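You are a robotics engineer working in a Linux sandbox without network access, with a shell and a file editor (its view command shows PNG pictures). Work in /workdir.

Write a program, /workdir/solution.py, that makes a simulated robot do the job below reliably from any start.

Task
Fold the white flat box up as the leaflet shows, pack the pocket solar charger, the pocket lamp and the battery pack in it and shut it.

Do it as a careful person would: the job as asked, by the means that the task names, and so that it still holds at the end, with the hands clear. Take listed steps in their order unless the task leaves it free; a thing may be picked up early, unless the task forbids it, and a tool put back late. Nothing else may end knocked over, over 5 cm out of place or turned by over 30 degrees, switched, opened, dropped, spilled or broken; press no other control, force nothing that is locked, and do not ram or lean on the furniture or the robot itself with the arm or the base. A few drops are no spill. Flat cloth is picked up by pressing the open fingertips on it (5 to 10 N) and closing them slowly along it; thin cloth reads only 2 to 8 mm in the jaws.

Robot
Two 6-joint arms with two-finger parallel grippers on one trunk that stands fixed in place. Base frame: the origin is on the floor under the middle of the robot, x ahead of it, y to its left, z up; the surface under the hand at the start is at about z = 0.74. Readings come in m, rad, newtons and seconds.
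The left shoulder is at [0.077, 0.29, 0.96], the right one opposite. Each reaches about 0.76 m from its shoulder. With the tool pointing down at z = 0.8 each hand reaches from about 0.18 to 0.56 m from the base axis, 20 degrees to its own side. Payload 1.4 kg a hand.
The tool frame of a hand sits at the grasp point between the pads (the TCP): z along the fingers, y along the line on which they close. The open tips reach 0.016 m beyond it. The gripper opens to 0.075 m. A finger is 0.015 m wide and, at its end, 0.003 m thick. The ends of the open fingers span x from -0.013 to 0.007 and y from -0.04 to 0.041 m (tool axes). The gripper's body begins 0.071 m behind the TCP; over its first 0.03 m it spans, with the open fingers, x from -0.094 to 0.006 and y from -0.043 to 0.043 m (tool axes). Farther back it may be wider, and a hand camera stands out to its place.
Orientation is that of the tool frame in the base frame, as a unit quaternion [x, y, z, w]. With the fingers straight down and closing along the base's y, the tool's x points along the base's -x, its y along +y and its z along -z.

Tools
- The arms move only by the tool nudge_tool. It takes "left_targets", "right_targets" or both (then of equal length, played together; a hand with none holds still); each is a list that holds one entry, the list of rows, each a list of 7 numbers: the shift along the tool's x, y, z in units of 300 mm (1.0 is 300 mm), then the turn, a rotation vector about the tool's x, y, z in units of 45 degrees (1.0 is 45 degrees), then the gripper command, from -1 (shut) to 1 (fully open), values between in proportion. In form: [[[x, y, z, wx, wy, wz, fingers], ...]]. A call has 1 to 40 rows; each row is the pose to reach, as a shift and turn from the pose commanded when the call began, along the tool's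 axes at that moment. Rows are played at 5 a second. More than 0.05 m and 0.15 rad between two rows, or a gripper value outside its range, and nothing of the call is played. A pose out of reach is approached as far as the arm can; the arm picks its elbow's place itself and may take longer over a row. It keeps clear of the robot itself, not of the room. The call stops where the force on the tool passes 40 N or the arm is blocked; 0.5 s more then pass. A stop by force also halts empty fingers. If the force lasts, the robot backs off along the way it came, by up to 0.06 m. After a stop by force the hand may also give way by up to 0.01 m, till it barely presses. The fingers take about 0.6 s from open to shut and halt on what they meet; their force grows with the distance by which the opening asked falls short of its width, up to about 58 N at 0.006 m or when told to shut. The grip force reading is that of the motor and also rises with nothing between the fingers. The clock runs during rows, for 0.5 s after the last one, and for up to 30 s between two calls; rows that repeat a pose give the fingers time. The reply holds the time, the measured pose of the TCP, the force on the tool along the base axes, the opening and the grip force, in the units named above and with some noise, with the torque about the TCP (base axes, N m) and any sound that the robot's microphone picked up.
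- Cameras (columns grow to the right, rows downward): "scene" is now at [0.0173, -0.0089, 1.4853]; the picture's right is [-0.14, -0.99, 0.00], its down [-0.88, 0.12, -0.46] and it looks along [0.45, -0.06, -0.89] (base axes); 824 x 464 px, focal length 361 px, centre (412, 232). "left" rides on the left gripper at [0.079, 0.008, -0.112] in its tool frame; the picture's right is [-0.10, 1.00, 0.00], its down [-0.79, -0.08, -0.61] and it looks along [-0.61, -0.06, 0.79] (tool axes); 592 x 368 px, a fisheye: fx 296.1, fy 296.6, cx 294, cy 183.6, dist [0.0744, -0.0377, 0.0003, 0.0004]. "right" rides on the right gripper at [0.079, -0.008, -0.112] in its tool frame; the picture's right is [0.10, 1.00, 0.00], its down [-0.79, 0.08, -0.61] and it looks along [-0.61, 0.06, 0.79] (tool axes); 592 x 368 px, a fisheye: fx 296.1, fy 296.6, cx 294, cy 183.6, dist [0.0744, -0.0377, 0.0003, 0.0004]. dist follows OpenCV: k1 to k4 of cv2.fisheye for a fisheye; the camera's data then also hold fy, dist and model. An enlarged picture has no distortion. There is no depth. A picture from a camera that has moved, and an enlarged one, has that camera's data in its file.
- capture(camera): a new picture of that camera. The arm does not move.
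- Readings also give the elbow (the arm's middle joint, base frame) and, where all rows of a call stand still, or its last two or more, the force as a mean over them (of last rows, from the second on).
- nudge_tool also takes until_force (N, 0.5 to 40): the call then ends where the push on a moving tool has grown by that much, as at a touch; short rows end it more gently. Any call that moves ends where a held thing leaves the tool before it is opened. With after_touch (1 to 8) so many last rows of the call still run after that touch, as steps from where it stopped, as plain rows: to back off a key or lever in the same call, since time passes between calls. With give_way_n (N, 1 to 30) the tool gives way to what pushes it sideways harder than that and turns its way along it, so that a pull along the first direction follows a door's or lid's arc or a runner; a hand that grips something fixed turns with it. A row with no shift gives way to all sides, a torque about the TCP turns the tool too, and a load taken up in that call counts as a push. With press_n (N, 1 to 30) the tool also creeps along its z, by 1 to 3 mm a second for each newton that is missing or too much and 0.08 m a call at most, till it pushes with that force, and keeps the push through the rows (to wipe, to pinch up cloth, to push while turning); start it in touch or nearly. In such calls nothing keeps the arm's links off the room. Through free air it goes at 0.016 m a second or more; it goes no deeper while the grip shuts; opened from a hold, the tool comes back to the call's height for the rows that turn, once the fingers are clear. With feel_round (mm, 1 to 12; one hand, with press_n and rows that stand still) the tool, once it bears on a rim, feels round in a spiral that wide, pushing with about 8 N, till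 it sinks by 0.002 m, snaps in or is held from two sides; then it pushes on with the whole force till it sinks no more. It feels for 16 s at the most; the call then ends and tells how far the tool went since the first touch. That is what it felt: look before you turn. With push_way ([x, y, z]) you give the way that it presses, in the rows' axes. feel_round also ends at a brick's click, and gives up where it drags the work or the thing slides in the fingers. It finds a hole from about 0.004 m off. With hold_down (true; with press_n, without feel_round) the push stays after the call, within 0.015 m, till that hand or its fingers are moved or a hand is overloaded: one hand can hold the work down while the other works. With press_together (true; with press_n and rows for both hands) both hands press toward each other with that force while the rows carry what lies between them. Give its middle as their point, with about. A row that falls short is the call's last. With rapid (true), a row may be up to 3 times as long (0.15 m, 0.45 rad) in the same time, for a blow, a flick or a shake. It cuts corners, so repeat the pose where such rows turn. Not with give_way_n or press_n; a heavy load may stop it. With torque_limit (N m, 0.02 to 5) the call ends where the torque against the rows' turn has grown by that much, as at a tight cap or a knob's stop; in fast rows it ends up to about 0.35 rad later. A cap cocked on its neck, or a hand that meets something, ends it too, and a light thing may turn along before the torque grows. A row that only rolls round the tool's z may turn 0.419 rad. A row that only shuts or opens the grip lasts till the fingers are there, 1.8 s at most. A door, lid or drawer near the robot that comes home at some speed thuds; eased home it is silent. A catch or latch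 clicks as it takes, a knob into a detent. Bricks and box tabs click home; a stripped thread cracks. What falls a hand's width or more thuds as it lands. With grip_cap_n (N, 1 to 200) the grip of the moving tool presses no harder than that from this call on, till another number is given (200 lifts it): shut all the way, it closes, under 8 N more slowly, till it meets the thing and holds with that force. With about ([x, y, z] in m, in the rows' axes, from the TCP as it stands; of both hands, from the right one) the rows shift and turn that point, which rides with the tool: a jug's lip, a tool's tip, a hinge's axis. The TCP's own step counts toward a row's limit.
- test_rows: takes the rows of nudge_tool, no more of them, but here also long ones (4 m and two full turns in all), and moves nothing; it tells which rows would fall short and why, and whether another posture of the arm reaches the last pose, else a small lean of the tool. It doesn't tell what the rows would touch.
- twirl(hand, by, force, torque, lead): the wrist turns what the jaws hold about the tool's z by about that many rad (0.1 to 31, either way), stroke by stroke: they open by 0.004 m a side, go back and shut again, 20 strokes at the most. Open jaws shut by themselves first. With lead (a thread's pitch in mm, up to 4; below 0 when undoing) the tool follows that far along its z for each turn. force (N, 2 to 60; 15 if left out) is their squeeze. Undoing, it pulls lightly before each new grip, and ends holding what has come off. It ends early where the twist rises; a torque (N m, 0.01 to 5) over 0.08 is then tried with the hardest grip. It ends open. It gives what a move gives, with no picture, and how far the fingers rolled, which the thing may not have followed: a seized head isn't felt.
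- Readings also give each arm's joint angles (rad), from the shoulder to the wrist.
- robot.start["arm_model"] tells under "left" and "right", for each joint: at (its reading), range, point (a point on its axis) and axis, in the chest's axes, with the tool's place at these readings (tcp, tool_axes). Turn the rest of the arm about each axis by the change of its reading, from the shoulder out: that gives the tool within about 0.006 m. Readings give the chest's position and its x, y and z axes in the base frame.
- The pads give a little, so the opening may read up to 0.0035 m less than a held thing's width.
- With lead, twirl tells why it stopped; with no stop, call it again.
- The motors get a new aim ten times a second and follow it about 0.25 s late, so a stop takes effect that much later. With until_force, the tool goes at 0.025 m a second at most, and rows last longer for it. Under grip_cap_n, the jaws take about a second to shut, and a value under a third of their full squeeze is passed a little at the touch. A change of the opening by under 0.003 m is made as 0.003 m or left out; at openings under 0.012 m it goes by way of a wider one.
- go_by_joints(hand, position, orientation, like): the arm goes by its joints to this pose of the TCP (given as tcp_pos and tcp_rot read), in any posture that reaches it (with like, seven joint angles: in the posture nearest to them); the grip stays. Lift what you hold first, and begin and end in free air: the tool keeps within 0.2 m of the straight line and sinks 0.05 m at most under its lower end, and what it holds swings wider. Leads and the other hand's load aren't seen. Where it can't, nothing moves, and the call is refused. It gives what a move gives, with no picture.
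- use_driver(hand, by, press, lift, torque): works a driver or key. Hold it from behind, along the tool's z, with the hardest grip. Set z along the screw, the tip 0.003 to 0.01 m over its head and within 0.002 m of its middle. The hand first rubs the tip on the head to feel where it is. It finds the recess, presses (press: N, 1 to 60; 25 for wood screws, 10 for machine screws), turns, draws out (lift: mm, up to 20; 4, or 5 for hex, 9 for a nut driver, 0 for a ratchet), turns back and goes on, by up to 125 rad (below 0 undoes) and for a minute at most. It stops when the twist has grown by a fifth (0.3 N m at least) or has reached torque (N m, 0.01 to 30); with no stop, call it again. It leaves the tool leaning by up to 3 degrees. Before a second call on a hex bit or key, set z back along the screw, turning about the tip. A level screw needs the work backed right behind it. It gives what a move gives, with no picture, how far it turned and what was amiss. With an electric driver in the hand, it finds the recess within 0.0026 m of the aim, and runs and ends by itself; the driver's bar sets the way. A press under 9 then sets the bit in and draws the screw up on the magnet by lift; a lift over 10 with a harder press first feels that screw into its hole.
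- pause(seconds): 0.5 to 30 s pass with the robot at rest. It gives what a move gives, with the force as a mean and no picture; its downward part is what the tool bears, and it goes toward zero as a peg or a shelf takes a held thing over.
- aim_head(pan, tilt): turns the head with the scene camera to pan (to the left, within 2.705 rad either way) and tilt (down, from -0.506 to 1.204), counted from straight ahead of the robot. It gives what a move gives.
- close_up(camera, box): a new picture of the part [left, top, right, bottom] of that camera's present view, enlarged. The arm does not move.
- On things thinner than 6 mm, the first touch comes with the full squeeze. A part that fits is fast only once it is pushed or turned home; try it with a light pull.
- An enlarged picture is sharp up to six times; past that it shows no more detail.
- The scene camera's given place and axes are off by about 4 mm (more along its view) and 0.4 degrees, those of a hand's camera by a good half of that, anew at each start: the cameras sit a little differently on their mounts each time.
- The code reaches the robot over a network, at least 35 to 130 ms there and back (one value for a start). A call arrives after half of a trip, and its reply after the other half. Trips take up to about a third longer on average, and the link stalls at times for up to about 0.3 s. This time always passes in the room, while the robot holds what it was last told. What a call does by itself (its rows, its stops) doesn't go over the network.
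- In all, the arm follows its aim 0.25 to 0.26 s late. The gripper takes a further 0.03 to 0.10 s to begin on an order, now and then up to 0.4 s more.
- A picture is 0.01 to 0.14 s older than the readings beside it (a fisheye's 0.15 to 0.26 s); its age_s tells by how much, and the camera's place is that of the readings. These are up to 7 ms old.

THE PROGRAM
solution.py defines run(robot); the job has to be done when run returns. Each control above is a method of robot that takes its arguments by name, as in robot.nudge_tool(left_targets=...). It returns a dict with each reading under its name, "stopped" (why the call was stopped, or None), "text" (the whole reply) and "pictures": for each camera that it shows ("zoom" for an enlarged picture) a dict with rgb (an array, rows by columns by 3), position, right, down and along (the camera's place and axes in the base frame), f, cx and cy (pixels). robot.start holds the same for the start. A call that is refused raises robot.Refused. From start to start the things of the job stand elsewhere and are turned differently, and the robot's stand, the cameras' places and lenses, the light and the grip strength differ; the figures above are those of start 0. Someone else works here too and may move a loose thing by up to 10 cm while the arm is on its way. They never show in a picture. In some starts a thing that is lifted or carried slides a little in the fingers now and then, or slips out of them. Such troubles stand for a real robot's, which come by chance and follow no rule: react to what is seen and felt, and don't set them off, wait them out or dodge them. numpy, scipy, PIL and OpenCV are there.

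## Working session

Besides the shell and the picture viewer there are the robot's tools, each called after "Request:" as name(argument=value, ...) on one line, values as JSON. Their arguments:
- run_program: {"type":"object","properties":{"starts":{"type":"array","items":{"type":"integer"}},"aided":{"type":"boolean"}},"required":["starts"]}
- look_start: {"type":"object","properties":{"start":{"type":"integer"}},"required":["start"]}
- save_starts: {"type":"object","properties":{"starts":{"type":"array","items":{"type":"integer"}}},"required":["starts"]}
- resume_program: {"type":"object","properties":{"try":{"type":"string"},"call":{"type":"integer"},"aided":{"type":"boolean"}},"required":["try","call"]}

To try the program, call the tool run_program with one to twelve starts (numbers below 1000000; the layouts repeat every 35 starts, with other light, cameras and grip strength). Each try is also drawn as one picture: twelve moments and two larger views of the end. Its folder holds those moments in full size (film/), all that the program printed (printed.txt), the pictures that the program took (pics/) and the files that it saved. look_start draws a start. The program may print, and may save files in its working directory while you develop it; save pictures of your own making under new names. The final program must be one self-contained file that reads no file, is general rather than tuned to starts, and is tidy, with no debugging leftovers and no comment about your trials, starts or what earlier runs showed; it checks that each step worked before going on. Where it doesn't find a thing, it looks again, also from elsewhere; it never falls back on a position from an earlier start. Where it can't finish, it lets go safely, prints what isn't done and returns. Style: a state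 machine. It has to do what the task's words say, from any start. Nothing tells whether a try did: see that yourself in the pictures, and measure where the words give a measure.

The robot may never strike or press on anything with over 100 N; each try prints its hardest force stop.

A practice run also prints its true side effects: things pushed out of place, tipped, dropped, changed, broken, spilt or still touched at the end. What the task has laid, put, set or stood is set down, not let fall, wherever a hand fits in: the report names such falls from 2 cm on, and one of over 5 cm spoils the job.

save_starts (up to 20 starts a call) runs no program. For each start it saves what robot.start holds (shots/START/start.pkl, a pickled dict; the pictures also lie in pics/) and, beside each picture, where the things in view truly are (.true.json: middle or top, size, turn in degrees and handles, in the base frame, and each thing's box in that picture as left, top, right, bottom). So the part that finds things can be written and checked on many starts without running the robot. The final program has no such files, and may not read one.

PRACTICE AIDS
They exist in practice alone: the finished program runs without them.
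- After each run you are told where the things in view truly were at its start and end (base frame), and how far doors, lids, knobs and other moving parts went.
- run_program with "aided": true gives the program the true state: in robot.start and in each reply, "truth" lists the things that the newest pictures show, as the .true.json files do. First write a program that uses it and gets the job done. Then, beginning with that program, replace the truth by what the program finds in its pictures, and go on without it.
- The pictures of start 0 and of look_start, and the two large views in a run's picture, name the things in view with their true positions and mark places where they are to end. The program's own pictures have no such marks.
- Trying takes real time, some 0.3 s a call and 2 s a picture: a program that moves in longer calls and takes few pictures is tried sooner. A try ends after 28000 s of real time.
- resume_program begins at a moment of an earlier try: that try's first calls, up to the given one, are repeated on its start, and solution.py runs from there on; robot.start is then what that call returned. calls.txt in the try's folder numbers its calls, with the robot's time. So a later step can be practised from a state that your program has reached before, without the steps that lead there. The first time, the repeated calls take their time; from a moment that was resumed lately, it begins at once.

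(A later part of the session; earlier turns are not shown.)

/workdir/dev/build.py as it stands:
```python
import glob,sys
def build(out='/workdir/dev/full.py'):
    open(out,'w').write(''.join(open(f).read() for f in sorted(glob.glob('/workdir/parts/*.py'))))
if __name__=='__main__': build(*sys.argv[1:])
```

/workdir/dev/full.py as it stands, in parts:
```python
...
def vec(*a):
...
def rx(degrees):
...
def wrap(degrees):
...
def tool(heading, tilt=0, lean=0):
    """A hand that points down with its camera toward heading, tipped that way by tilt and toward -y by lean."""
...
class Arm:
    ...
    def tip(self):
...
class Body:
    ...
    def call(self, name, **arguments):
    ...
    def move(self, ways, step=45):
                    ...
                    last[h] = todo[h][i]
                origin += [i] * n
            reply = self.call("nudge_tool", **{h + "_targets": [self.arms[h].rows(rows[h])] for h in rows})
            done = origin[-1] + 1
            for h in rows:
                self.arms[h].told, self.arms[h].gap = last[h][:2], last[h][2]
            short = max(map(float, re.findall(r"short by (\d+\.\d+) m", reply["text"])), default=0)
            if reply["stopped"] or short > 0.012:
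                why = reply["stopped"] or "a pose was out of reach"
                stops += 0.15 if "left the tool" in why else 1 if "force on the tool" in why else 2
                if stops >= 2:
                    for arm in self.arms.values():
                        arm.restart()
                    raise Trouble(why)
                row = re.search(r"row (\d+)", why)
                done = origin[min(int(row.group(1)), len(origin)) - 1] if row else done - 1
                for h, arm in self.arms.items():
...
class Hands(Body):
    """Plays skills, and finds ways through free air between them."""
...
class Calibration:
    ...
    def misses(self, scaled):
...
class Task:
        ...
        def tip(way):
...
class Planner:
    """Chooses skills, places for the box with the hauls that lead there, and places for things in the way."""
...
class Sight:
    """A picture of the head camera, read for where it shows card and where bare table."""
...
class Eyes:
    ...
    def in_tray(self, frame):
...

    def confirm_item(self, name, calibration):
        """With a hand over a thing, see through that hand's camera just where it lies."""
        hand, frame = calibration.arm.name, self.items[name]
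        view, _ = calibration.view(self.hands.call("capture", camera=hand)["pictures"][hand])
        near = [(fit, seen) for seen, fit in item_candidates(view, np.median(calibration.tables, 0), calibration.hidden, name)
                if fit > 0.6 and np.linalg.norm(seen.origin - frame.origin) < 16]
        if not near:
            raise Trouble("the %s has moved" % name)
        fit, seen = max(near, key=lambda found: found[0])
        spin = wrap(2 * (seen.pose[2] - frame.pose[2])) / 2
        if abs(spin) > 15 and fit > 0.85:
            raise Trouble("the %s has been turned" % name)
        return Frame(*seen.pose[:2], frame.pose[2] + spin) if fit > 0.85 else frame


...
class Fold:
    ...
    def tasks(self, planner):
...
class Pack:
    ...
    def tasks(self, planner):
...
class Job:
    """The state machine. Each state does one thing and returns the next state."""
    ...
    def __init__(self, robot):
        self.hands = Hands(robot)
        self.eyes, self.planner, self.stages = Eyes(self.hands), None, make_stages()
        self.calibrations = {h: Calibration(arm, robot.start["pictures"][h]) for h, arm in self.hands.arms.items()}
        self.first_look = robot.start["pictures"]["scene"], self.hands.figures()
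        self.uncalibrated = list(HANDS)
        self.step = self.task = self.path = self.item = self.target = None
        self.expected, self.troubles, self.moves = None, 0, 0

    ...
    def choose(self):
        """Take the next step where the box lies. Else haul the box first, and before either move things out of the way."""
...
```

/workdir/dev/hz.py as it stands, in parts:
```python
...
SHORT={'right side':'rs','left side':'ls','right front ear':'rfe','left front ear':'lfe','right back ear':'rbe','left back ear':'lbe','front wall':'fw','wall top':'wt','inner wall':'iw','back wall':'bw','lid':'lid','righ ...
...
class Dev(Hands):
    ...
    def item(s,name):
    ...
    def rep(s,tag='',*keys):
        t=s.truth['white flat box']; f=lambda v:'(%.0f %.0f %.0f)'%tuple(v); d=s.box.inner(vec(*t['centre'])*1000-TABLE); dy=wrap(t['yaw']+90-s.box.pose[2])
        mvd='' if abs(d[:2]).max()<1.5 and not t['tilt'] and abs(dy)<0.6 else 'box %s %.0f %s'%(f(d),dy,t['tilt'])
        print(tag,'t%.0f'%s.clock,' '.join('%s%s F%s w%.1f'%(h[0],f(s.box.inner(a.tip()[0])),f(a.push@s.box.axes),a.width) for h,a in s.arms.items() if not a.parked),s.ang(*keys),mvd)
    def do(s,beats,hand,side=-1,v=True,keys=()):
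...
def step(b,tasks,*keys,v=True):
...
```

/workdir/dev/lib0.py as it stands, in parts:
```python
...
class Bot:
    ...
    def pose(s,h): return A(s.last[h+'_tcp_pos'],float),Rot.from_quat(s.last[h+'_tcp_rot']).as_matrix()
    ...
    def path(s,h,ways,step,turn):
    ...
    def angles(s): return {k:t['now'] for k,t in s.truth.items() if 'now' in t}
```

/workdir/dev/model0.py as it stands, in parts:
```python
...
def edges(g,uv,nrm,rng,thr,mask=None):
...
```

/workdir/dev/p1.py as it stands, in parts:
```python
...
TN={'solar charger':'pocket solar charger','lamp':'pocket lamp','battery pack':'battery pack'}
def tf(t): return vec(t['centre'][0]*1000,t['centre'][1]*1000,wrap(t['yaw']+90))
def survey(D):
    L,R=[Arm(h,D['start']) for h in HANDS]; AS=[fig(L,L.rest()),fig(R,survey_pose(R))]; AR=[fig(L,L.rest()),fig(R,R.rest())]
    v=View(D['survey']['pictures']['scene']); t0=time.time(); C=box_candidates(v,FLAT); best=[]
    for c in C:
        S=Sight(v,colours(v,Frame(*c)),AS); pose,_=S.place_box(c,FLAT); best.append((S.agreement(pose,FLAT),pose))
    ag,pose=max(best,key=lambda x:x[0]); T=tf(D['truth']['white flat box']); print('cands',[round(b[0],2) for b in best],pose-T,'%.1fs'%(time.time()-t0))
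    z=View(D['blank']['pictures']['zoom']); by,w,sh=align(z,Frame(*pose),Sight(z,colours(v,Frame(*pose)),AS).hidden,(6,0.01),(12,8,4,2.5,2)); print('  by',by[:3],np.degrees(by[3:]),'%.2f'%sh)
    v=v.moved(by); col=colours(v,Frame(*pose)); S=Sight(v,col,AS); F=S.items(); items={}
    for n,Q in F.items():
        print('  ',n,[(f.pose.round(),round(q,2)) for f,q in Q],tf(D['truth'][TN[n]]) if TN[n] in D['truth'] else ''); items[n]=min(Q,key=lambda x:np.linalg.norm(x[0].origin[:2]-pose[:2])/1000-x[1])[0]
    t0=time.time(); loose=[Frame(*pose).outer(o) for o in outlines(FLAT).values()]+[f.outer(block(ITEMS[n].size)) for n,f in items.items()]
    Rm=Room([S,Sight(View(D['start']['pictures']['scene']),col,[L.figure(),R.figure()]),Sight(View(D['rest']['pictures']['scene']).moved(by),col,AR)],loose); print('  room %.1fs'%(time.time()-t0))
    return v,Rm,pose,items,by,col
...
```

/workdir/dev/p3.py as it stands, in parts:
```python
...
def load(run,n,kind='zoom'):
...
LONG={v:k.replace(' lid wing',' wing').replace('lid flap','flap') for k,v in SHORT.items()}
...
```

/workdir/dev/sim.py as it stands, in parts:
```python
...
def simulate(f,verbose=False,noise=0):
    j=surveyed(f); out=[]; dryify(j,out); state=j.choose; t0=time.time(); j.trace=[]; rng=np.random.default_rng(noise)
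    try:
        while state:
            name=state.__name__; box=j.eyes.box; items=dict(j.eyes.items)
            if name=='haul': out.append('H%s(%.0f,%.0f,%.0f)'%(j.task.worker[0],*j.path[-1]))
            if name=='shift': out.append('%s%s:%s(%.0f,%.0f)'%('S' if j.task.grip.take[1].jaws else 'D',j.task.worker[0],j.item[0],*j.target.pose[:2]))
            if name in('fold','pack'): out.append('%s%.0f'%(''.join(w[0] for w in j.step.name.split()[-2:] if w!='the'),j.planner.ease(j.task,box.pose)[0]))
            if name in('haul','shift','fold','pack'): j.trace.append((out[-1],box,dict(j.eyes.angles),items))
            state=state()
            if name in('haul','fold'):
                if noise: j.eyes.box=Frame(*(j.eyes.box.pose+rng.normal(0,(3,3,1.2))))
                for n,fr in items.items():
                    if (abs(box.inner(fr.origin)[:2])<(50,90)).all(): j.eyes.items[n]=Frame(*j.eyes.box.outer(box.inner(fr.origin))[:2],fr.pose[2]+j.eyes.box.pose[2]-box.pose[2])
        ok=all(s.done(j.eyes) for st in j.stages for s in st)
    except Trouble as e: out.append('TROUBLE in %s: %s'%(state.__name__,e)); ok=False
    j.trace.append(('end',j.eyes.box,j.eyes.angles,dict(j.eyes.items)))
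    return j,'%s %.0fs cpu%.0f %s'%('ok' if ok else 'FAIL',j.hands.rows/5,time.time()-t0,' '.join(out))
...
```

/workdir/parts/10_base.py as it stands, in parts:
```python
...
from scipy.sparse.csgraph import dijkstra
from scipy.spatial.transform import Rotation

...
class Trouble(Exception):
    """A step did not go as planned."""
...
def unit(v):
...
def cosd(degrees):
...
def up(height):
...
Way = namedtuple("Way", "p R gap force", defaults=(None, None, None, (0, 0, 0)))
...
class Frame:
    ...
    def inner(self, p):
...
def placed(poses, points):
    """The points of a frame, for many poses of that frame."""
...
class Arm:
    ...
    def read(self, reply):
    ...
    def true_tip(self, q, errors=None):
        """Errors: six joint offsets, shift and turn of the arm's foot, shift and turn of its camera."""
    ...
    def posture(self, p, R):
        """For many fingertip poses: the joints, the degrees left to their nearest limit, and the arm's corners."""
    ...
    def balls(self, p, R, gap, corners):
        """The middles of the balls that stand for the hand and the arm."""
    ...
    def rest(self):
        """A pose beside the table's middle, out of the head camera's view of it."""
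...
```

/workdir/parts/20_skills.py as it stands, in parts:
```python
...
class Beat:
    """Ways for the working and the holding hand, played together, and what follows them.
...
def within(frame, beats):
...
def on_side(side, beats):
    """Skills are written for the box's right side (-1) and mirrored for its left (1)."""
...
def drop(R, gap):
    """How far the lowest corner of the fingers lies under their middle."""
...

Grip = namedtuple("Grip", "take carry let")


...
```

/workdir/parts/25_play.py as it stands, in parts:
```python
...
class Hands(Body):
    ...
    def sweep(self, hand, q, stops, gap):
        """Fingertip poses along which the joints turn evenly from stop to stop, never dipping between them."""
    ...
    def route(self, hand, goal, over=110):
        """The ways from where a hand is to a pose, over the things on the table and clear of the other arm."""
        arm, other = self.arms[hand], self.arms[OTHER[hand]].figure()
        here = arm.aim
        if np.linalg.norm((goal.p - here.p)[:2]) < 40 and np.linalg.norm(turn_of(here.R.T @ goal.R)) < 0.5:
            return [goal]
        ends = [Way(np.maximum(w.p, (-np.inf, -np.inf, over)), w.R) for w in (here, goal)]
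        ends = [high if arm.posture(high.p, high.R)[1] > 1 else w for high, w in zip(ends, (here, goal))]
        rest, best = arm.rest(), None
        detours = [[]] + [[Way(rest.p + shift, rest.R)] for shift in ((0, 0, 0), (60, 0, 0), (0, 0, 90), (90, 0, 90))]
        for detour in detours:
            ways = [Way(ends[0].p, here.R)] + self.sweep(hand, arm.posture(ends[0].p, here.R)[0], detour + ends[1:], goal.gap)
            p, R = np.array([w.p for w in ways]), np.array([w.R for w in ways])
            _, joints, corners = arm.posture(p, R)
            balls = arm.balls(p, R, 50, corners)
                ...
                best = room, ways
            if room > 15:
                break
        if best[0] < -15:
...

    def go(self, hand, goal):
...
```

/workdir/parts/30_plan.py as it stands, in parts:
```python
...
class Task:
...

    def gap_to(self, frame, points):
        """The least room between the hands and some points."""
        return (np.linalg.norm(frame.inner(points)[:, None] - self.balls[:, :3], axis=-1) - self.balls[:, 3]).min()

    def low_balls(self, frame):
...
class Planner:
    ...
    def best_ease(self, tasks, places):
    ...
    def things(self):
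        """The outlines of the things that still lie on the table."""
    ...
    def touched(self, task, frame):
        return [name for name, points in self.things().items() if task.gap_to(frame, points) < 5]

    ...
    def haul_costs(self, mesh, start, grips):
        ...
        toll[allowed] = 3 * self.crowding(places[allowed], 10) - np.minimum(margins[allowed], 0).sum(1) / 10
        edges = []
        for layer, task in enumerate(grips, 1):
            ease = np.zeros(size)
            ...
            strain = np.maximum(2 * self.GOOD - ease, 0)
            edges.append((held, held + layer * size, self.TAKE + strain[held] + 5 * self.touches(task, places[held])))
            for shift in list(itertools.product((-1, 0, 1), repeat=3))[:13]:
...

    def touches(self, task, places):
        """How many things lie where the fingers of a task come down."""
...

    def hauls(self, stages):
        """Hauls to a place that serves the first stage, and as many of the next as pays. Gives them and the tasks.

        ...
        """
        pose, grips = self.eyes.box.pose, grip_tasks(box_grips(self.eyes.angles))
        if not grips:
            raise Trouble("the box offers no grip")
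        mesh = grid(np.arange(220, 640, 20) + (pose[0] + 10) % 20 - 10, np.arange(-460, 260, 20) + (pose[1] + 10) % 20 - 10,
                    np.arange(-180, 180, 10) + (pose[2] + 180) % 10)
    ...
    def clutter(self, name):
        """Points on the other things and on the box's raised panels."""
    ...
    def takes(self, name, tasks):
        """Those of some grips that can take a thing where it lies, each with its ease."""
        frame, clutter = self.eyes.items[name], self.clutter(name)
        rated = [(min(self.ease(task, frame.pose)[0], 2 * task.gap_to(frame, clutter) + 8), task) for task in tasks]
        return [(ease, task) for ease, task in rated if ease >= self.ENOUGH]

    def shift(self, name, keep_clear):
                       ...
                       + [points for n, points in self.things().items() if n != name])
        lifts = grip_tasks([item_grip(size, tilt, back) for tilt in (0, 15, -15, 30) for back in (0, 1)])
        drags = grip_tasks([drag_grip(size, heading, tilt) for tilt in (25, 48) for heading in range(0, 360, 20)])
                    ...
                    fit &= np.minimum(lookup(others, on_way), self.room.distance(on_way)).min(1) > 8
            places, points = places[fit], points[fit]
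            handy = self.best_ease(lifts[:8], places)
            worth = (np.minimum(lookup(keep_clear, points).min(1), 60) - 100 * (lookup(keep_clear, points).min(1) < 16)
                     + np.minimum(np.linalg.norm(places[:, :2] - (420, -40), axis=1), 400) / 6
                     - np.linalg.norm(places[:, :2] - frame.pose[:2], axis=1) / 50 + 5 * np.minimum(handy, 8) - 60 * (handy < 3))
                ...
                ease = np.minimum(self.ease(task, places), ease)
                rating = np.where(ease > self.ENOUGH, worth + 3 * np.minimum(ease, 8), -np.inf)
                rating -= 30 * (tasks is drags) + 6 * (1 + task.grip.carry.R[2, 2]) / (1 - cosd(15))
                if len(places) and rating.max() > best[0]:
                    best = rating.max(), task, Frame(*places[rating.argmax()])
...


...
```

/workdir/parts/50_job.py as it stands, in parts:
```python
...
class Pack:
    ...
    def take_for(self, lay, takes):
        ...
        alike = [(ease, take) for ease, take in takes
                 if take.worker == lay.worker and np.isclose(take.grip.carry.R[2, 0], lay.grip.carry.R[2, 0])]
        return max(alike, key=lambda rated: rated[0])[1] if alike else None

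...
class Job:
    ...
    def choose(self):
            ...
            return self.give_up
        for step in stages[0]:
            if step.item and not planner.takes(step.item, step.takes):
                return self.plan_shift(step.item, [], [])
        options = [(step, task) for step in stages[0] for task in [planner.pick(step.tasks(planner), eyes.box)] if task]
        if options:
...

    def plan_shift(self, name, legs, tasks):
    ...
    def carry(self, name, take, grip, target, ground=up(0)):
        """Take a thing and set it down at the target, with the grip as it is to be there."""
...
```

View /workdir/pics/a.png

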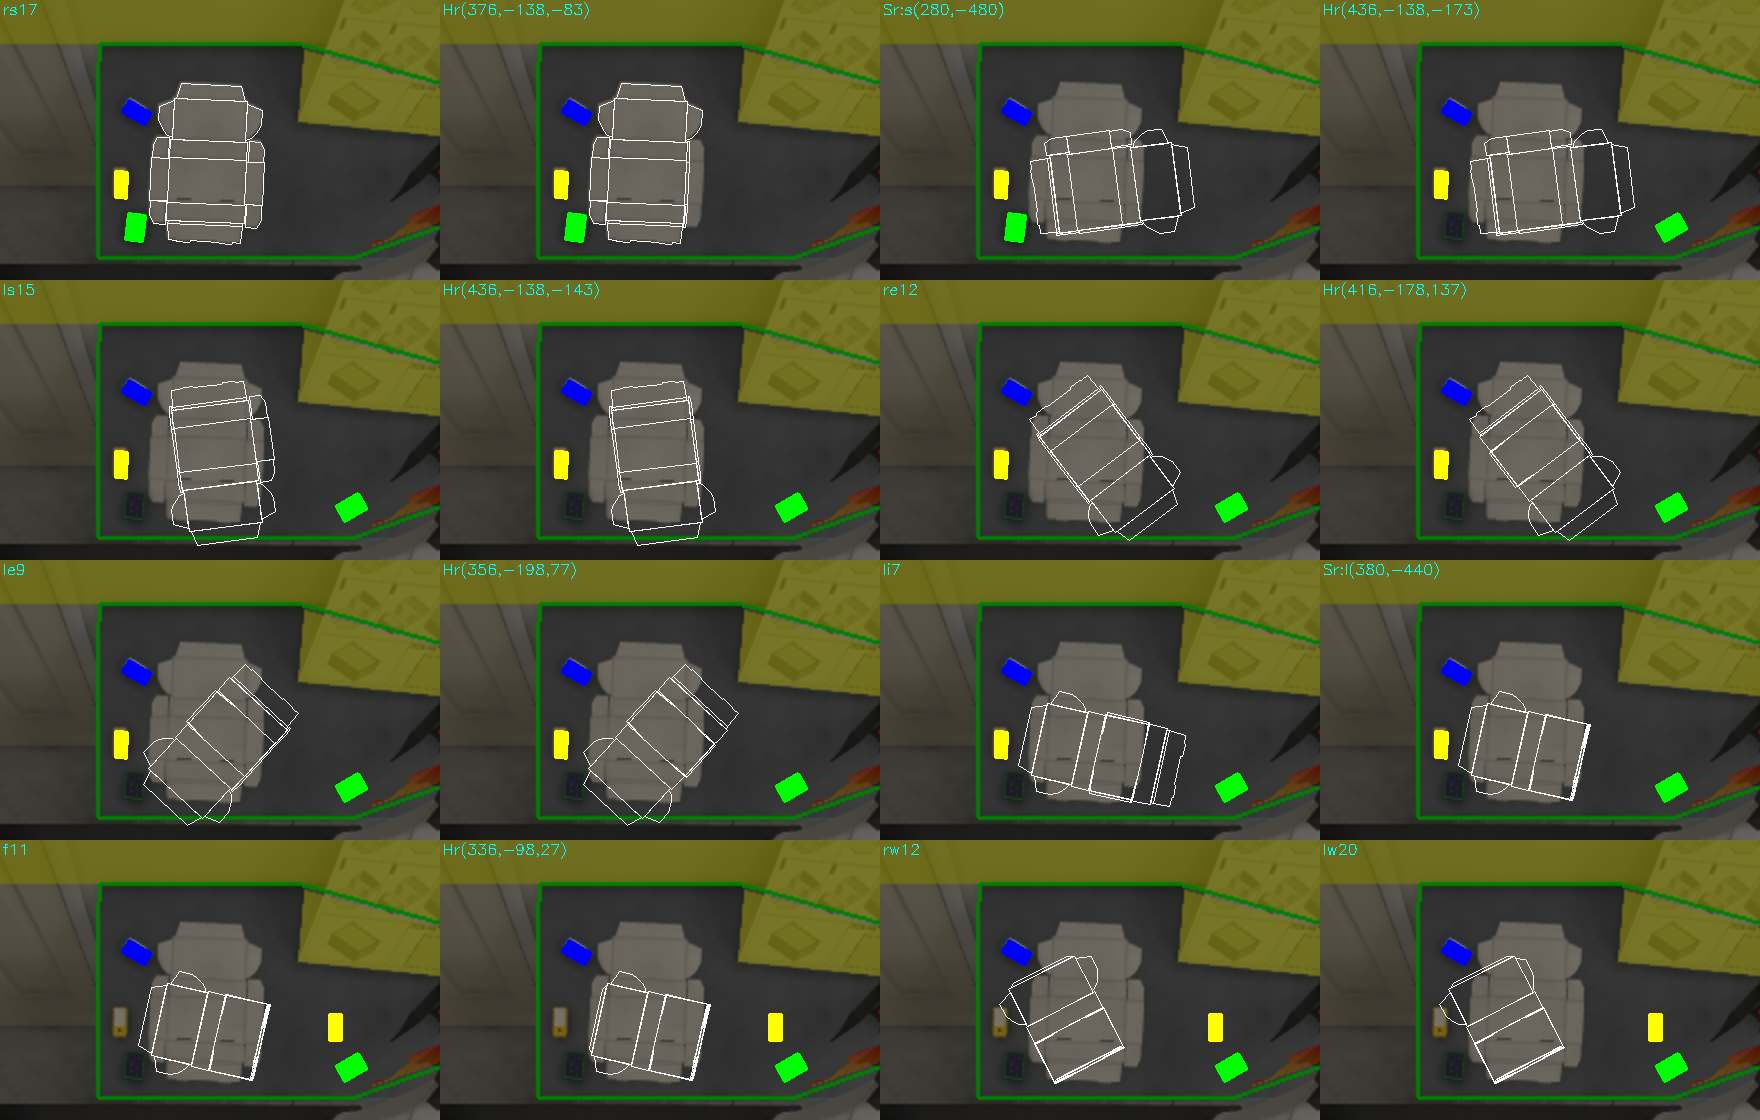

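```bash
cd /workdir; python3 - <<'E'
s=open('parts/25_play.py').read()
a=s.index("        rest, best = arm.rest(), None"); b=s.index("            ways = [Way(ends[0].p, here.R)]")
s=s[:a]+'''        first, last = arm.posture(ends[0].p, here.R)[0], arm.posture(*ends[1][:2])[0]
        midways, best = [arm.true_tip(first + share * (last - first)) for share in (0.25, 0.75)], None
        detours = [[]] + [[Way(np.maximum(p, (-np.inf, -np.inf, over)) + up(rise) - pull * unit((p - arm.points[0]) * (1, 1, 0)), R)
                           for p, R in midways] for rise in (0, 60, 120) for pull in (50, 100, 0, 160, -50)] + [[arm.rest()]]
        for detour in detours:
'''+s[b:]
s=s.replace("self.sweep(hand, arm.posture(ends[0].p, here.R)[0], detour + ends[1:], goal.gap)","self.sweep(hand, first, detour + ends[1:], goal.gap)")
s=s.replace("            if room > 15:\n                break","            if room > 12:\n                break")
open('parts/25_play.py','w').write(s)
s=open('parts/30_plan.py').read()
s=s.replace("for tilt in (0, 15, -15, 30) for back","for tilt in (0, 15, 30, -15, 42) for back")
s=s.replace('''            handy = self.best_ease(lifts[:8], places)
''','''            handy, clutter = np.zeros(len(places)), self.clutter(name)
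            for task in lifts[:12]:
                ease = self.ease(task, places) - 1.5 * task.grip.slant() / 15
                better = np.flatnonzero(ease > np.minimum(handy, 8) + 0.5)
                better = better[task.gap_to(places[better], clutter) > 6]
                handy[better] = ease[better]
''').replace("rating -= 30 * (tasks is drags) + 6 * (1 + task.grip.carry.R[2, 2]) / (1 - cosd(15))","rating -= 20 * (tasks is drags) + task.grip.slant() / 3")
s=s.replace('''    def gap_to(self, frame, points):
        """The least room between the hands and some points."""
        return (np.linalg.norm(frame.inner(points)[:, None] - self.balls[:, :3], axis=-1) - self.balls[:, 3]).min()
''','''    def gap_to(self, places, points):
        """For many places: the least room between the hands and some points."""
        return (KDTree(points).query(placed(np.atleast_2d(places), self.balls[:, :3]))[0] - self.balls[:, 3]).min(1)
''').replace("task.gap_to(frame, points) < 5","task.gap_to(frame.pose, points)[0] < 5").replace("task.gap_to(frame, clutter) + 8","task.gap_to(frame.pose, clutter)[0] + 8")
s=s.replace("rating = np.where(ease > self.ENOUGH, worth","rating = np.where((ease > self.ENOUGH) & (task.gap_to(places, clutter) > 3), worth")
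s=s.replace('''            places, points = places[fit], points[fit]
''','''            places, points = places[fit], points[fit]
            if not len(places):
                continue
''').replace("if len(places) and rating.max() > best[0]","if rating.max() > best[0]").replace("better = better[task.gap_to(places[better], clutter) > 6]","better = better[task.gap_to(places[better], clutter) > 6] if len(better) else better")
a=s.index("    def touches(self"); b=s.index("    def hauls(self")
s=s[:a]+s[b:]
s=s.replace("            edges.append((held, held + layer * size, self.TAKE + strain[held] + 5 * self.touches(task, places[held])))",
"""            if not len(held):
                continue
            touches = task.gap_to(places[held], np.concatenate([[up(-99)], *self.things().values()])) < 5
            edges.append((held, held + layer * size, self.TAKE + strain[held] + self.THING_IN_THE_WAY * touches))""")
s=s.replace("        edges = []\n","        edges = [([start], [start], [1])]\n")
s=s.replace("        if not grips:\n            raise Trouble(\"the box offers no grip\")\n","")
open('parts/30_plan.py','w').write(s)
s=open('parts/10_base.py').read()
s=s.replace("from scipy.spatial.transform","from scipy.spatial import KDTree\nfrom scipy.spatial.transform")
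open('parts/10_base.py','w').write(s)
s=open('parts/20_skills.py').read()
s=s.replace('''Grip = namedtuple("Grip", "take carry let")
''','''
class Grip(namedtuple("Grip", "take carry let")):
    """The beats that take hold of something, the pose that carries it, and the beats that let it go."""

    def slant(self):
        return round(np.degrees(np.arccos(min(-self.carry.R[2, 2], 1))))
''')
open('parts/20_skills.py','w').write(s)
s=open('parts/50_job.py').read()
s=s.replace("np.isclose(take.grip.carry.R[2, 0], lay.grip.carry.R[2, 0])","take.grip.slant() == lay.grip.slant()")
s=s.replace('''        for step in stages[0]:
            if step.item and not planner.takes(step.item, step.takes):
                return self.plan_shift(step.item, [], [])
''','''        within_reach = [step for step in stages[0] if not step.item or planner.takes(step.item, step.takes)]
        if not within_reach:
            return self.plan_shift(stages[0][0].item, [], [])
        stages[0] = within_reach
''')
open('parts/50_job.py','w').write(s)
E
python3 dev/build.py; cd dev; export OMP_NUM_THREADS=1 OPENBLAS_NUM_THREADS=1; python3 sim.py 2>&1 | tail -30 | cut -c1-500
```

```text
0 ok 745s cpu55 rs17 Hr(376,-138,-83) Sr:s(280,-480) Hr(436,-138,-173) ls15 Hr(436,-138,-143) re12 Hr(416,-178,137) le9 Hr(356,-198,77) li7 Sr:l(380,-440) f11 Hr(336,-98,27) rw12 lw20 sc20 l20 Sr:b(460,-440) bp9 Hr(396,-98,57) l16
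1 ok 718s cpu38 Sr:s(280,-420) Sl:l(580,220) Hl(420,-28,-17) rs11 ls18 Hl(420,-8,-27) re10 Hr(400,-68,63) le8 li7 lw12 f20 Hl(380,172,-67) rw10 sc15 l20 Sl:b(620,200) bp20 l9
```

```bash
cd /workdir; cat > dev/dj.py <<'E'
"""the job with logging and checkpoints; truth is only printed"""
from hz import *
import full,time,traceback
from p1 import tf,TN
from p3 import LONG
BACK={v:k for k,v in LONG.items()}
class Rec:
    def __init__(s,robot,start=None): s.r=robot; s.start=start or robot.start; s.Refused=robot.Refused; s.n=0; s.truth={}; s.clock=0; s.log=[]; s.f=open('trace.txt','w'); s.note(robot.start)
    def note(s,r):
        for t in r.get('truth') or []: s.truth[t['name'].replace('white flat box ','')]=t
        s.clock=r.get('clock',s.clock)
    def say(s,*a): print(*a,file=s.f,flush=True)
    def __getattr__(s,name):
        def f(**kw):
            r=getattr(s.r,name)(**kw); s.n+=1; s.note(r)
            if s.n<30: s.log.append((name,kw,r))
            if r.get('stopped'): s.say('   STOP',s.n,r['stopped'][:90])
            for l in r['text'].split('\n'):
                if any(k in l.lower() for k in('heard','out of reach')): s.say('   TEXT',s.n,l[:160])
            return r
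        return f
def instrument(j,r):
    H,E=j.hands,j.eyes; f=lambda v:'(%.0f %.0f %.0f)'%tuple(v); r.last={}; r.bias=getattr(r,'bias',None)
    def tang(): return {SHORT[k]:t['now'] for k,t in r.truth.items() if k in SHORT}
    def off():
        if 'white flat box' not in r.truth or E.box is None or r.bias is None: return ''
        t=r.truth['white flat box']; p=tf(t)+r.bias; d=E.box.inner(p*(1,1,0)); dy=wrap(p[2]-E.box.pose[2])
        return '' if abs(d).max()<2.5 and abs(dy)<1 and not t['tilt'] else 'box(%.0f %.0f %.0f|%s)'%(d[0],d[1],dy,t['tilt'])
    def play(beats,w,check=None):
        for i,b in enumerate(beats):
            n=r.n
            try: Hands.play(H,[b],w,check if b.settle else None)
            finally:
                if b.settle: check=None
                a=tang(); ch=' '.join('%s %.0f'%(k,v) for k,v in a.items() if abs(v-r.last.get(k,0))>2); r.last.update({k:v for k,v in a.items() if abs(v-r.last.get(k,0))>2})
                if r.n>n: r.say('  %d #%d'%(i,r.n),' '.join('%s%s F%s w%.1f'%(h[0],f(E.box.inner(a.tip()[0])),f(a.push@E.box.axes),a.width) for h,a in H.arms.items() if not a.parked),ch,off())
    H.play=play
    agree=Sight.agreement
    def agreement(s,pose,angles):
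        v=agree(s,pose,angles); r.say('  agree #%d %.2f'%(r.n,v)); return v
    Sight.agreement=agreement
    ci=E.confirm_item
    def confirm_item(n,c):
        fr=ci(n,c); r.say('  confirm',n,fr.pose-E.items[n].pose); return fr
    E.confirm_item=confirm_item
    def wrap_state(name):
        g=getattr(j,name)
        def state():
            tag=''
            if name=='haul': tag='H%s(%.0f,%.0f,%.0f)'%(j.task.worker[0],*j.path[-1])
            if name=='shift': tag='%s%s:%s(%.0f,%.0f)'%('S' if j.task.grip.take[1].jaws else 'D',j.task.worker[0],j.item[0],*j.target.pose[:2])
            if name in('fold','pack'): tag='%s/%s%.0f'%(''.join(w[0] for w in j.step.name.split()[-2:] if w!='the'),j.task.worker[0],j.planner.ease(j.task,E.box.pose)[0])
            if tag:
                r.say('==',tag,'#%d t%.0f'%(r.n,r.clock),E.box.pose,j.step.tasks(j.planner).index(j.task) if name=='fold' else ''); print(tag,end=' ')
            if name=='choose': ck(j,r)
            if name=='recover': r.say('== recover #%d'%r.n)
            free=j.expected[1] if j.expected else []
            try: nxt=g()
            except Trouble as e: r.say('TROUBLE #%d'%r.n,e); print('#%d'%r.n,end=' '); raise
            if name=='survey':
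                if r.truth: r.bias=E.box.pose-tf(r.truth['white flat box'])
                pickle.dump((r.start,r.log),open('log.pkl','wb'))
            if name=='calibrate': r.say('cal',[(len(c.sightings),np.degrees(c.arm.errors[:6]),c.arm.errors[6:9],'%.2f'%np.sqrt(np.mean(c.misses(c.arm.errors/c.DOUBT)[18:]**2))) for c in j.calibrations.values() if c.sightings])
            if name=='inspect':
                a=tang(); txt=' '.join('%s%.0f'%(BACK[k],E.angles[k])+('/%.0f'%a[BACK[k]] if BACK[k] in a and abs(a[BACK[k]]-E.angles[k])>4 else '') for k in free)
                r.say('  seen #%d'%r.n,E.box.pose,txt,off(),*['%s%s'%(n[0],f(E.box.inner(fr.origin)+up(wrap(2*(fr.pose[2]-E.box.pose[2]))/2))) for n,fr in E.items.items() if E.in_tray(fr)])
                if txt: print('[%s]'%txt,end=' ')
            return nxt
        state.__name__=name; setattr(j,name,state)
    for n in 'survey calibrate inspect choose fold haul shift pack recover'.split(): wrap_state(n)
def ck(j,r):
    os.makedirs('ck',exist_ok=True); E={k:v for k,v in j.eyes.__dict__.items() if k not in('hands','room','confirm_item')}
    if not os.path.exists('ck/room.pkl'): pickle.dump((r.start,j.eyes.room),open('ck/room.pkl','wb'))
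    pickle.dump((j.hands.arms,j.calibrations,E,len(j.stages),r.truth,r.bias),open('ck/%d.pkl'%r.n,'wb'))
def restore(robot,run,n):
    d='/workdir/runs/%s/ck/'%run; start,room=pickle.load(open(d+'room.pkl','rb')); arms,cal,E,ns,truth,bias=pickle.load(open(d+'%d.pkl'%n,'rb'))
    r=Rec(robot,start); r.n=n; r.truth={**truth,**r.truth}; r.bias=bias; j=Job(r); j.hands.arms=arms; j.calibrations=cal; j.eyes.__dict__.update(E); j.hands.room=j.eyes.room=room
    j.planner=Planner(arms,j.eyes); j.stages=j.stages[-ns:]; j.uncalibrated=[]; return j,r
def go(j,r):
    instrument(j,r)
    try: j.run()
    except Exception: traceback.print_exc(limit=-4); raise
    finally: print('t%.0f'%r.clock)
def run(robot):
    r=Rec(robot); go(Job(r),r)
class Halt(BaseException): pass
def resume(run,n,moves=99,prepare=None):
    def f(robot):
        j,r=restore(robot,run,n); choose=j.choose; count=[0]
        def limited():
            count[0]+=1
            return choose() if count[0]<=moves else None
        j.choose=limited; j.survey=lambda:j.choose
        if prepare: prepare(j,r)
        b=r.bias; instrument(j,r); j.survey=lambda:j.choose; j.run(); print('t%.0f'%r.clock)
    return f
E
cat > solution.py <<'E'
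import sys; sys.path.insert(0,'/workdir/dev')
from dj import run
E
python3 -c "import solution"
```

```text
(no output)
```

Request:
run_program(starts=[106], aided=true)

```text
start 106: the program crashed; ended at 768 s after 384 calls; force stops 1, the hardest at 40 N; side effects: none; picture: runs/113_start106/film.png
truly, at the start (base frame, m): white flat box middle [0.478, -0.026, 0.741], turned -96.0 degrees; pocket solar charger middle [0.323, 0.115, 0.748], turned -90.0 degrees; white flat box inside top [0.48, -0.026, 0.743], turned -96.0 degrees; pocket lamp middle [0.53, 0.168, 0.749], turned -122.0 degrees; battery pack middle [0.634, 0.125, 0.749], turned -158.0 degrees; white flat box right front ear middle [0.384, -0.135, 0.741], turned to -0.0 degrees (shut 90.0, open 0.0); white flat box inner wall middle [0.349, -0.011, 0.741], turned to -0.0 degrees (shut 90.0, open 0.0); white flat box wall top middle [0.374, -0.014, 0.741], turned to -0.0 degrees (shut 90.0, open 0.0); white flat box front wall middle [0.4, -0.017, 0.741], turned to -0.0 degrees (shut 90.0, open 0.0); white flat box right side middle [0.465, -0.144, 0.741], turned to 0.0 degrees (shut 90.0, open 0.0); white flat box left front ear middle [0.41, 0.102, 0.741], turned to -0.0 degrees (shut 90.0, open 0.0); white flat box right back ear middle [0.543, -0.153, 0.741], turned to 0.0 degrees (shut 90.0, open 0.0); white flat box back wall middle [0.557, -0.035, 0.741], turned to -0.0 degrees (shut 90.0, open 0.0); white flat box left side middle [0.492, 0.093, 0.741], turned to 0.0 degrees (shut 90.0, open 0.0); white flat box right lid wing middle [0.621, -0.151, 0.741], turned to 0.0 degrees (shut 90.0, open 0.0); white flat box left back ear middle [0.57, 0.084,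 0.741], turned to 0.0 degrees (shut 90.0, open 0.0)
truly, at the end (base frame, m): white flat box middle [0.443, 0.024, 0.742], turned -144.0 degrees; pocket solar charger middle [0.28, -0.418, 0.748], turned -179.0 degrees; white flat box inside top [0.444, 0.023, 0.743], turned -144.0 degrees; pocket lamp middle [0.53, 0.168, 0.749], turned -122.0 degrees; battery pack middle [0.63, 0.202, 0.749], turned -89.0 degrees; box leaflet middle [0.6, -0.429, 0.873], turned -83.0 degrees; white plug middle [0.447, -0.747, 0.746], turned 0.0 degrees; white flat box right lid wing middle [0.454, -0.161, 0.755], turned to 54.8 degrees (shut 90.0, open 0.0)
truly, parts that move: white flat box right front ear turns from 90 (shut) to 0 (open) degrees: -0 at the start, -19.1 to 152 on the way, 89.6 at the end; white flat box inner wall turns from 90 (shut) to 0 (open) degrees: -0 at the start, -0 to 110.3 on the way, 99 at the end; white flat box wall top turns from 90 (shut) to 0 (open) degrees: -0 at the start, -0 to 93.6 on the way, 80 at the end; white flat box front wall turns from 90 (shut) to 0 (open) degrees: -0 at the start, -0.2 to 90.4 on the way, 89.4 at the end; white flat box right side turns from 90 (shut) to 0 (open) degrees: 0 at the start, 0 to 143 on the way, 88.8 at the end; white flat box left front ear turns from 90 (shut) to 0 (open) degrees: -0 at the start, -22.1 to 152.1 on the way, 89.6 at the end; white flat box right back ear turns from 90 (shut) to 0 (open) degrees: 0 at the start, -19.1 to 152.7 on the way, 88.1 at the end; white flat box back wall turns from 90 (shut) to 0 (open) degrees: -0 at the start, -2.4 to 0.6 on the way, -0.5 at the end
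49 While in 'inspect': a pose was out of reach.
Hr(404,-32,-2) rs/r11 [rs82] ls/l11 #201 While in 'fold': the left jaws read 35.1 mm.
[ls1] ls/l8 [ls83] Hr(418,-72,15) le/l10 [lfe88 lbe89] Hl(439,28,-55) re/r20 [rfe88 rbe90] li/l7 [fw88 wt85/80 iw94/99] rw/r15 [rw54] Traceback (most recent call last):
  File "/workdir/dev/dj.py", line 58, in state
    try: nxt=g()
             ~^^
  File "/workdir/dev/full.py", line 1949, in choose
    legs, tasks = planner.hauls([[step.tasks(planner) for step in stage] for stage in stages])
                  ~~~~~~~~~~~~~^^^^^^^^^^^^^^^^^^^^^^^^^^^^^^^^^^^^^^^^^^^^^^^^^^^^^^^^^^^^^^^
  File "/workdir/dev/full.py", line 1330, in hauls
    pose, grips = self.eyes.box.pose, grip_tasks(box_grips(self.eyes.angles))
                                                 ~~~~~~~~~^^^^^^^^^^^^^^^^^^
  File "/workdir/dev/full.py", line 1229, in box_grips
    return side_grips(standing) + ear_grips(flat) + front_grips() * (angles["front wall"] > 80)
                                                    ~~~~~~~~~~~~~~^~~~~~~~~~~~~~~~~~~~~~~~~~~~~
TypeError: can't multiply sequence by non-int of type 'numpy.bool'
t768
Traceback (most recent call last):
  File "/workdir/dev/dj.py", line 85, in run
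    r=Rec(robot); go(Job(r),r)
                  ~~^^^^^^^^^^
  File "/workdir/dev/dj.py", line 81, in go
    try: j.run()
         ~~~~~^^
  File "/workdir/dev/full.py", line 1877, in run
    state = state()
  File "/workdir/dev/dj.py", line 58, in state
    try: nxt=g()
             ~^^
  File "/workdir/dev/full.py", line 1949, in choose
    legs, tasks = planner.hauls([[step.tasks(planner) for step in stage] for stage in stages])
                  ~~~~~~~~~~~~~^^^^^^^^^^^^^^^^^^^^^^^^^^^^^^^^^^^^^^^^^^^^^^^^^^^^^^^^^^^^^^^
  File "/workdir/dev/full.py", line 1330, in hauls
    pose, grips = self.eyes.box.pose, grip_tasks(box_grips(self.eyes.angles))
                                                 ~~~~~~~~~^^^^^^^^^^^^^^^^^^
  File "/workdir/dev/full.py", line 1229, in box_grips
    return side_grips(standing) + ear_grips(flat) + front_grips() * (angles["front wall"] > 80)
                                                    ~~~~~~~~~~~~~~^~~~~~~~~~~~~~~~~~~~~~~~~~~~~
TypeError: can't multiply sequence by non-int of type 'numpy.bool'
```

```bash
cd /workdir; head -c 900 runs/113_start106/printed.txt | head -8; grep -v "^  [0-9]" runs/113_start106/trace.txt | cut -c1-170 | head -75; wc -l dev/full.py
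```

```text
ls/l3 #78 While in 'fold': the left jaws read 35.4 mm.
[ls0] Sr:s(280,-420) Sl:b(640,200) #104 While in 'shift': the battery pack has moved.
Sl:b(640,200) ls/l2 #133 While in 'fold': the left jaws read 35.4 mm.
[ls0] Hr(406,-12,-12) #146 While in 'haul': the right jaws read 35.7 mm.
#149 While in 'inspect': a pose was out of reach.
Hr(404,-32,-2) rs/r11 [rs82] ls/l11 #201 While in 'fold': the left jaws read 35.1 mm.
[ls1] ls/l8 [ls83] Hr(418,-72,15) le/l10 [lfe88 lbe89] Hl(439,28,-55) re/r20 [rfe88 rbe90] li/l7 [fw88 wt85/80 iw94/99] rw/r15 [rw54] Traceback (most recent call last):
  File "/workdir/dev/dj.py", line 58, in state
  agree #4 0.97
  agree #4 0.82
  agree #4 0.69
  agree #39 0.95
  seen #40 [480.5 -28.5  -6.7]  
cal [(9, array([ 0.1,  0.7,  0.3,  1.4, -0.6, -5.1]), array([10.6, -1.7, -1. ]), '0.76')]
  agree #69 0.95
  seen #70 [480.5 -28.5  -6.7]  
cal [(9, array([ 0.1,  0.7,  0.3,  1.4, -0.6, -5.1]), array([10.6, -1.7, -1. ]), '0.76'), (9, array([-0. ,  0.9, -0. ,  0.3,  0.9,  3.7]), array([ 3.5, -2.6, -3.2]), '0.7
== ls/l3 #70 t114 [480.5 -28.5  -6.7] 16
  agree #75 0.94
TROUBLE #78 the left jaws read 35.4 mm
== recover #78
  agree #82 0.94
  seen #83 [476.5 -31.5  -5.3] ls0 
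== Sr:s(280,-420) #83 t137 [476.5 -31.5  -5.3] 
  confirm solar charger [-0.2  0.2  0.6]
  agree #98 0.95
  seen #99 [476.  -31.   -5.5]  
== Sl:b(640,200) #99 t170 [476.  -31.   -5.5] 
TROUBLE #104 the battery pack has moved
== recover #104
  agree #108 0.95
  seen #109 [475.5 -31.   -5.5]  
== Sl:b(640,200) #109 t187 [475.5 -31.   -5.5] 
  confirm battery pack [ 4.1 -2.8  0.4]
  agree #124 0.95
  seen #125 [475.5 -31.   -5.5]  
== ls/l2 #125 t216 [475.5 -31.   -5.5] 22
  agree #130 0.95
TROUBLE #133 the left jaws read 35.4 mm
== recover #133
  agree #137 0.95
  seen #138 [466.  -32.5  -2. ] ls0 
== Hr(406,-12,-12) #138 t238 [466.  -32.5  -2. ] 
  agree #143 0.95
TROUBLE #146 the right jaws read 35.7 mm
== recover #146
   TEXT 149 right hand out of reach, approached as far as the arm can: row 15 (row 15: joint 4 at its end (1 is at the shoulder); short by 0.031 m and 0.087 rad)
TROUBLE #149 a pose was out of reach
== recover #149
  agree #152 0.95
  seen #153 [464.5 -31.5  -2.5]  
== Hr(404,-32,-2) #153 t267 [464.5 -31.5  -2.5] 
  agree #158 0.94
  agree #165 0.94
  seen #166 [411.5 -35.   -4.5]  
== rs/r11 #166 t292 [411.5 -35.   -4.5] 17
  agree #171 0.94
  agree #192 0.92
  seen #193 [415.  -28.   -5.2] rs82 
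== ls/l11 #193 t349 [415.  -28.   -5.2] 16
  agree #198 0.91
TROUBLE #201 the left jaws read 35.1 mm
== recover #201
  agree #205 0.92
  seen #206 [413.  -27.5  -4.3] ls1 
== ls/l8 #206 t370 [413.  -27.5  -4.3] 16
   STOP 208 stopped in row 3 (left hand): the force on the tool passed its limit at 40 N (the readings
  agree #212 0.91
  agree #233 0.88
  seen #234 [418.  -31.5  -4.7] ls83 
== Hr(418,-72,15) #234 t430 [418.  -31.5  -4.7] 
  agree #239 0.87
  agree #244 0.89
  seen #245 [419.5 -72.   15.3]  
== le/l10 #245 t451 [419.5 -72.   15.3] 6
  agree #250 0.89
  agree #272 0.93
  seen #273 [419.  -72.5  15.2] lfe88 lbe89 
== Hl(439,28,-55) #273 t522 [419.  -72.5  15.2] 
  agree #278 0.90
  agree #283 0.95
  seen #284 [442.5  24.5 -54.5]  
== re/r20 #284 t545 [442.5  24.5 -54.5] 11
2026 dev/full.py
```

```bash
cd /workdir; wc -l parts/*; awk '/^== (ls|Hr\(40|rs)/{n=6} n>0{print; n--}' runs/113_start106/trace.txt | grep -v agree | cut -c1-150; grep -A3 "STOP 208" runs/113_start106/trace.txt | cut -c1-200;  sed -n 203,209p runs/113_start106/calls.txt; ls runs/113_start106/pics | head -40 | grep png | tr '\n' ' '
```

```text
  370 parts/10_base.py
   80 parts/15_box.py
  302 parts/20_skills.py
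  111 parts/25_play.py
  202 parts/28_view.py
   74 parts/29_room.py
  294 parts/30_plan.py
  292 parts/40_see.py
  301 parts/50_job.py
 2026 total
== ls/l3 #70 t114 [480.5 -28.5  -6.7] 16
  0 #75 l(74 119 19) F(1 -1 0) w51.6  
  1 #76 l(70 120 4) F(1 -1 -4) w51.6  
  2 #77 l(72 127 4) F(-1 2 -2) w51.9  
  3 #78 l(70 121 2) F(-0 -0 -6) w35.4  
== ls/l2 #125 t216 [475.5 -31.   -5.5] 22
  0 #130 l(75 119 20) F(1 -1 -1) w51.6  
  1 #131 l(70 120 4) F(2 -1 -4) w51.6  
  2 #132 l(71 130 4) F(-0 2 -1) w51.6  
  3 #133 l(69 123 2) F(-1 -0 -5) w35.4  
== Hr(406,-12,-12) #138 t238 [466.  -32.5  -2. ] 
  0 #143 r(75 -119 17) F(2 -0 -1) w52.2  
  1 #144 r(71 -121 3) F(1 -1 -4) w52.2  
  2 #145 r(73 -128 3) F(0 -1 -3) w52.5  
  3 #146 r(71 -121 1) F(1 -0 -5) w35.7  
== Hr(404,-32,-2) #153 t267 [464.5 -31.5  -2.5] 
  0 #158 r(75 -120 17) F(-0 -1 1) w51.6  
  1 #159 r(72 -122 3) F(0 1 -4) w51.6  
  2 #160 r(73 -129 2) F(-0 -2 -1) w51.9  
  3 #161 r(69 -127 -1) F(1 1 -5) w38.6  box(-0 -6 -1|0)
== rs/r11 #166 t292 [411.5 -35.   -4.5] 17
  0 #171 r(73 -120 17) F(-0 0 0) w51.6  
  1 #172 r(69 -120 4) F(-1 -0 -3) w51.3  
  2 #173 r(68 -134 2) F(-0 -1 -1) w51.6  box(-0 -6 -1|0)
  3 #174 r(65 -128 -0) F(1 2 -8) w38.3  box(0 -9 -1|0)
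== ls/l11 #193 t349 [415.  -28.   -5.2] 16
  0 #198 l(74 119 19) F(1 -0 -0) w51.6  
  1 #199 l(69 121 4) F(1 -1 -2) w51.6  
  2 #200 l(71 129 4) F(0 1 -2) w51.6  
  3 #201 l(69 123 2) F(0 -0 -6) w35.1  
== ls/l8 #206 t370 [413.  -27.5  -4.3] 16
   STOP 208 stopped in row 3 (left hand): the force on the tool passed its limit at 40 N (the readings
  0 #212 l(72 119 17) F(-0 -0 1) w52.2  
  1 #213 l(69 120 4) F(0 1 -1) w52.2  
  2 #214 l(68 137 2) F(0 2 -2) w52.2  box(-0 6 1|0)
   STOP 208 stopped in row 3 (left hand): the force on the tool passed its limit at 40 N (the readings
  agree #212 0.91
  0 #212 l(72 119 17) F(-0 -0 1) w52.2  
  1 #213 l(69 120 4) F(0 1 -1) w52.2  
203 366.3 s nudge_tool
204 370.5 s nudge_tool
205 370.6 s close_up
206 370.9 s close_up
207 375.4 s nudge_tool
208 376.9 s nudge_tool
209 378.6 s nudge_tool
000_left.png 000_right.png 000_scene.png 005_scene.png 006_zoom.png 007_scene.png 008_zoom.png 009_scene.png 011_scene.png 015_left.png 018_left.png 022_left.png 026_left.png 030_left.png 033_left.png 037_left.png 041_left.png 044_left.png 047_zoom.png 048_zoom.png 
```

```bash
cd /workdir; sed -i 's/front_grips() \* (angles\["front wall"\] > 80)/(front_grips() if angles["front wall"] > 80 else [])/' parts/30_plan.py; python3 dev/build.py; cat >> dev/dj.py <<'E'
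class Lab:
    """free experiments from a checkpoint"""
    def __init__(s,robot,run,n): s.j,s.r=restore(robot,run,n); s.H,s.E=s.j.hands,s.j.eyes
    def rep(s,tag='',*keys):
        f=lambda v:'(%.1f %.1f %.1f)'%tuple(v); E=s.E; t=s.r.truth['white flat box']; p=tf(t)+s.r.bias; d=E.box.inner(p*(1,1,0))
        a={SHORT[k]:t['now'] for k,t in s.r.truth.items() if k in SHORT}
        print(tag,' '.join('%s%s F(%.0f %.0f %.0f) w%.1f'%(h[0],f(E.box.inner(a.tip()[0])),*(a.push@E.box.axes),a.width) for h,a in s.H.arms.items() if not a.parked),'b(%.0f %.0f %.0f)'%(d[0],d[1],wrap(p[2]-E.box.pose[2])),' '.join('%s%.0f'%(k,a[k]) for k in keys if k in a))
    def do(s,beats,hand,side=-1,v=True,keys=()):
        for i,b in enumerate(within(s.E.box,on_side(side,beats))):
            try: s.H.play([b],hand)
            finally:
                if v: s.rep(' %d'%i,*keys)
    def snap(s,h): return s.H.call('capture',camera=h)
def lab(f,run,n):
    def g(robot):
        b=Lab(robot,run,n)
        try: f(b)
        except Trouble as e: print('TROUBLE',b.r.n,e)
        print('t%.0f'%b.r.clock)
    return g
E
cat > solution.py <<'E'
import sys; sys.path.insert(0,'/workdir/dev')
from dj import *
def f(b):
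    R=tool(180,22); low=up(drop(R,0))
    def finger(v,z): return vec(74,v-27.3,z)+low
    b.do([Beat([(finger(-92,90),rx(-2)@R,52),(finger(-92,14),)],settle=True),Beat([(finger(-92,4),),(finger(-92,3),None,None,up(-3))],step=4)],'left',1)
    b.snap('left')
    for v in (94,96,98,100,102,104,106):
        b.do([Beat([(finger(-v,3-(v-92)/7),None,None,(0,-1.5*(v-92)/14,-3))],step=1.5)],'left',1)
        if v in (98,102,106): b.snap('left')
run=lab(f,'113_start106',70)
E
```

```text
(no output)
```

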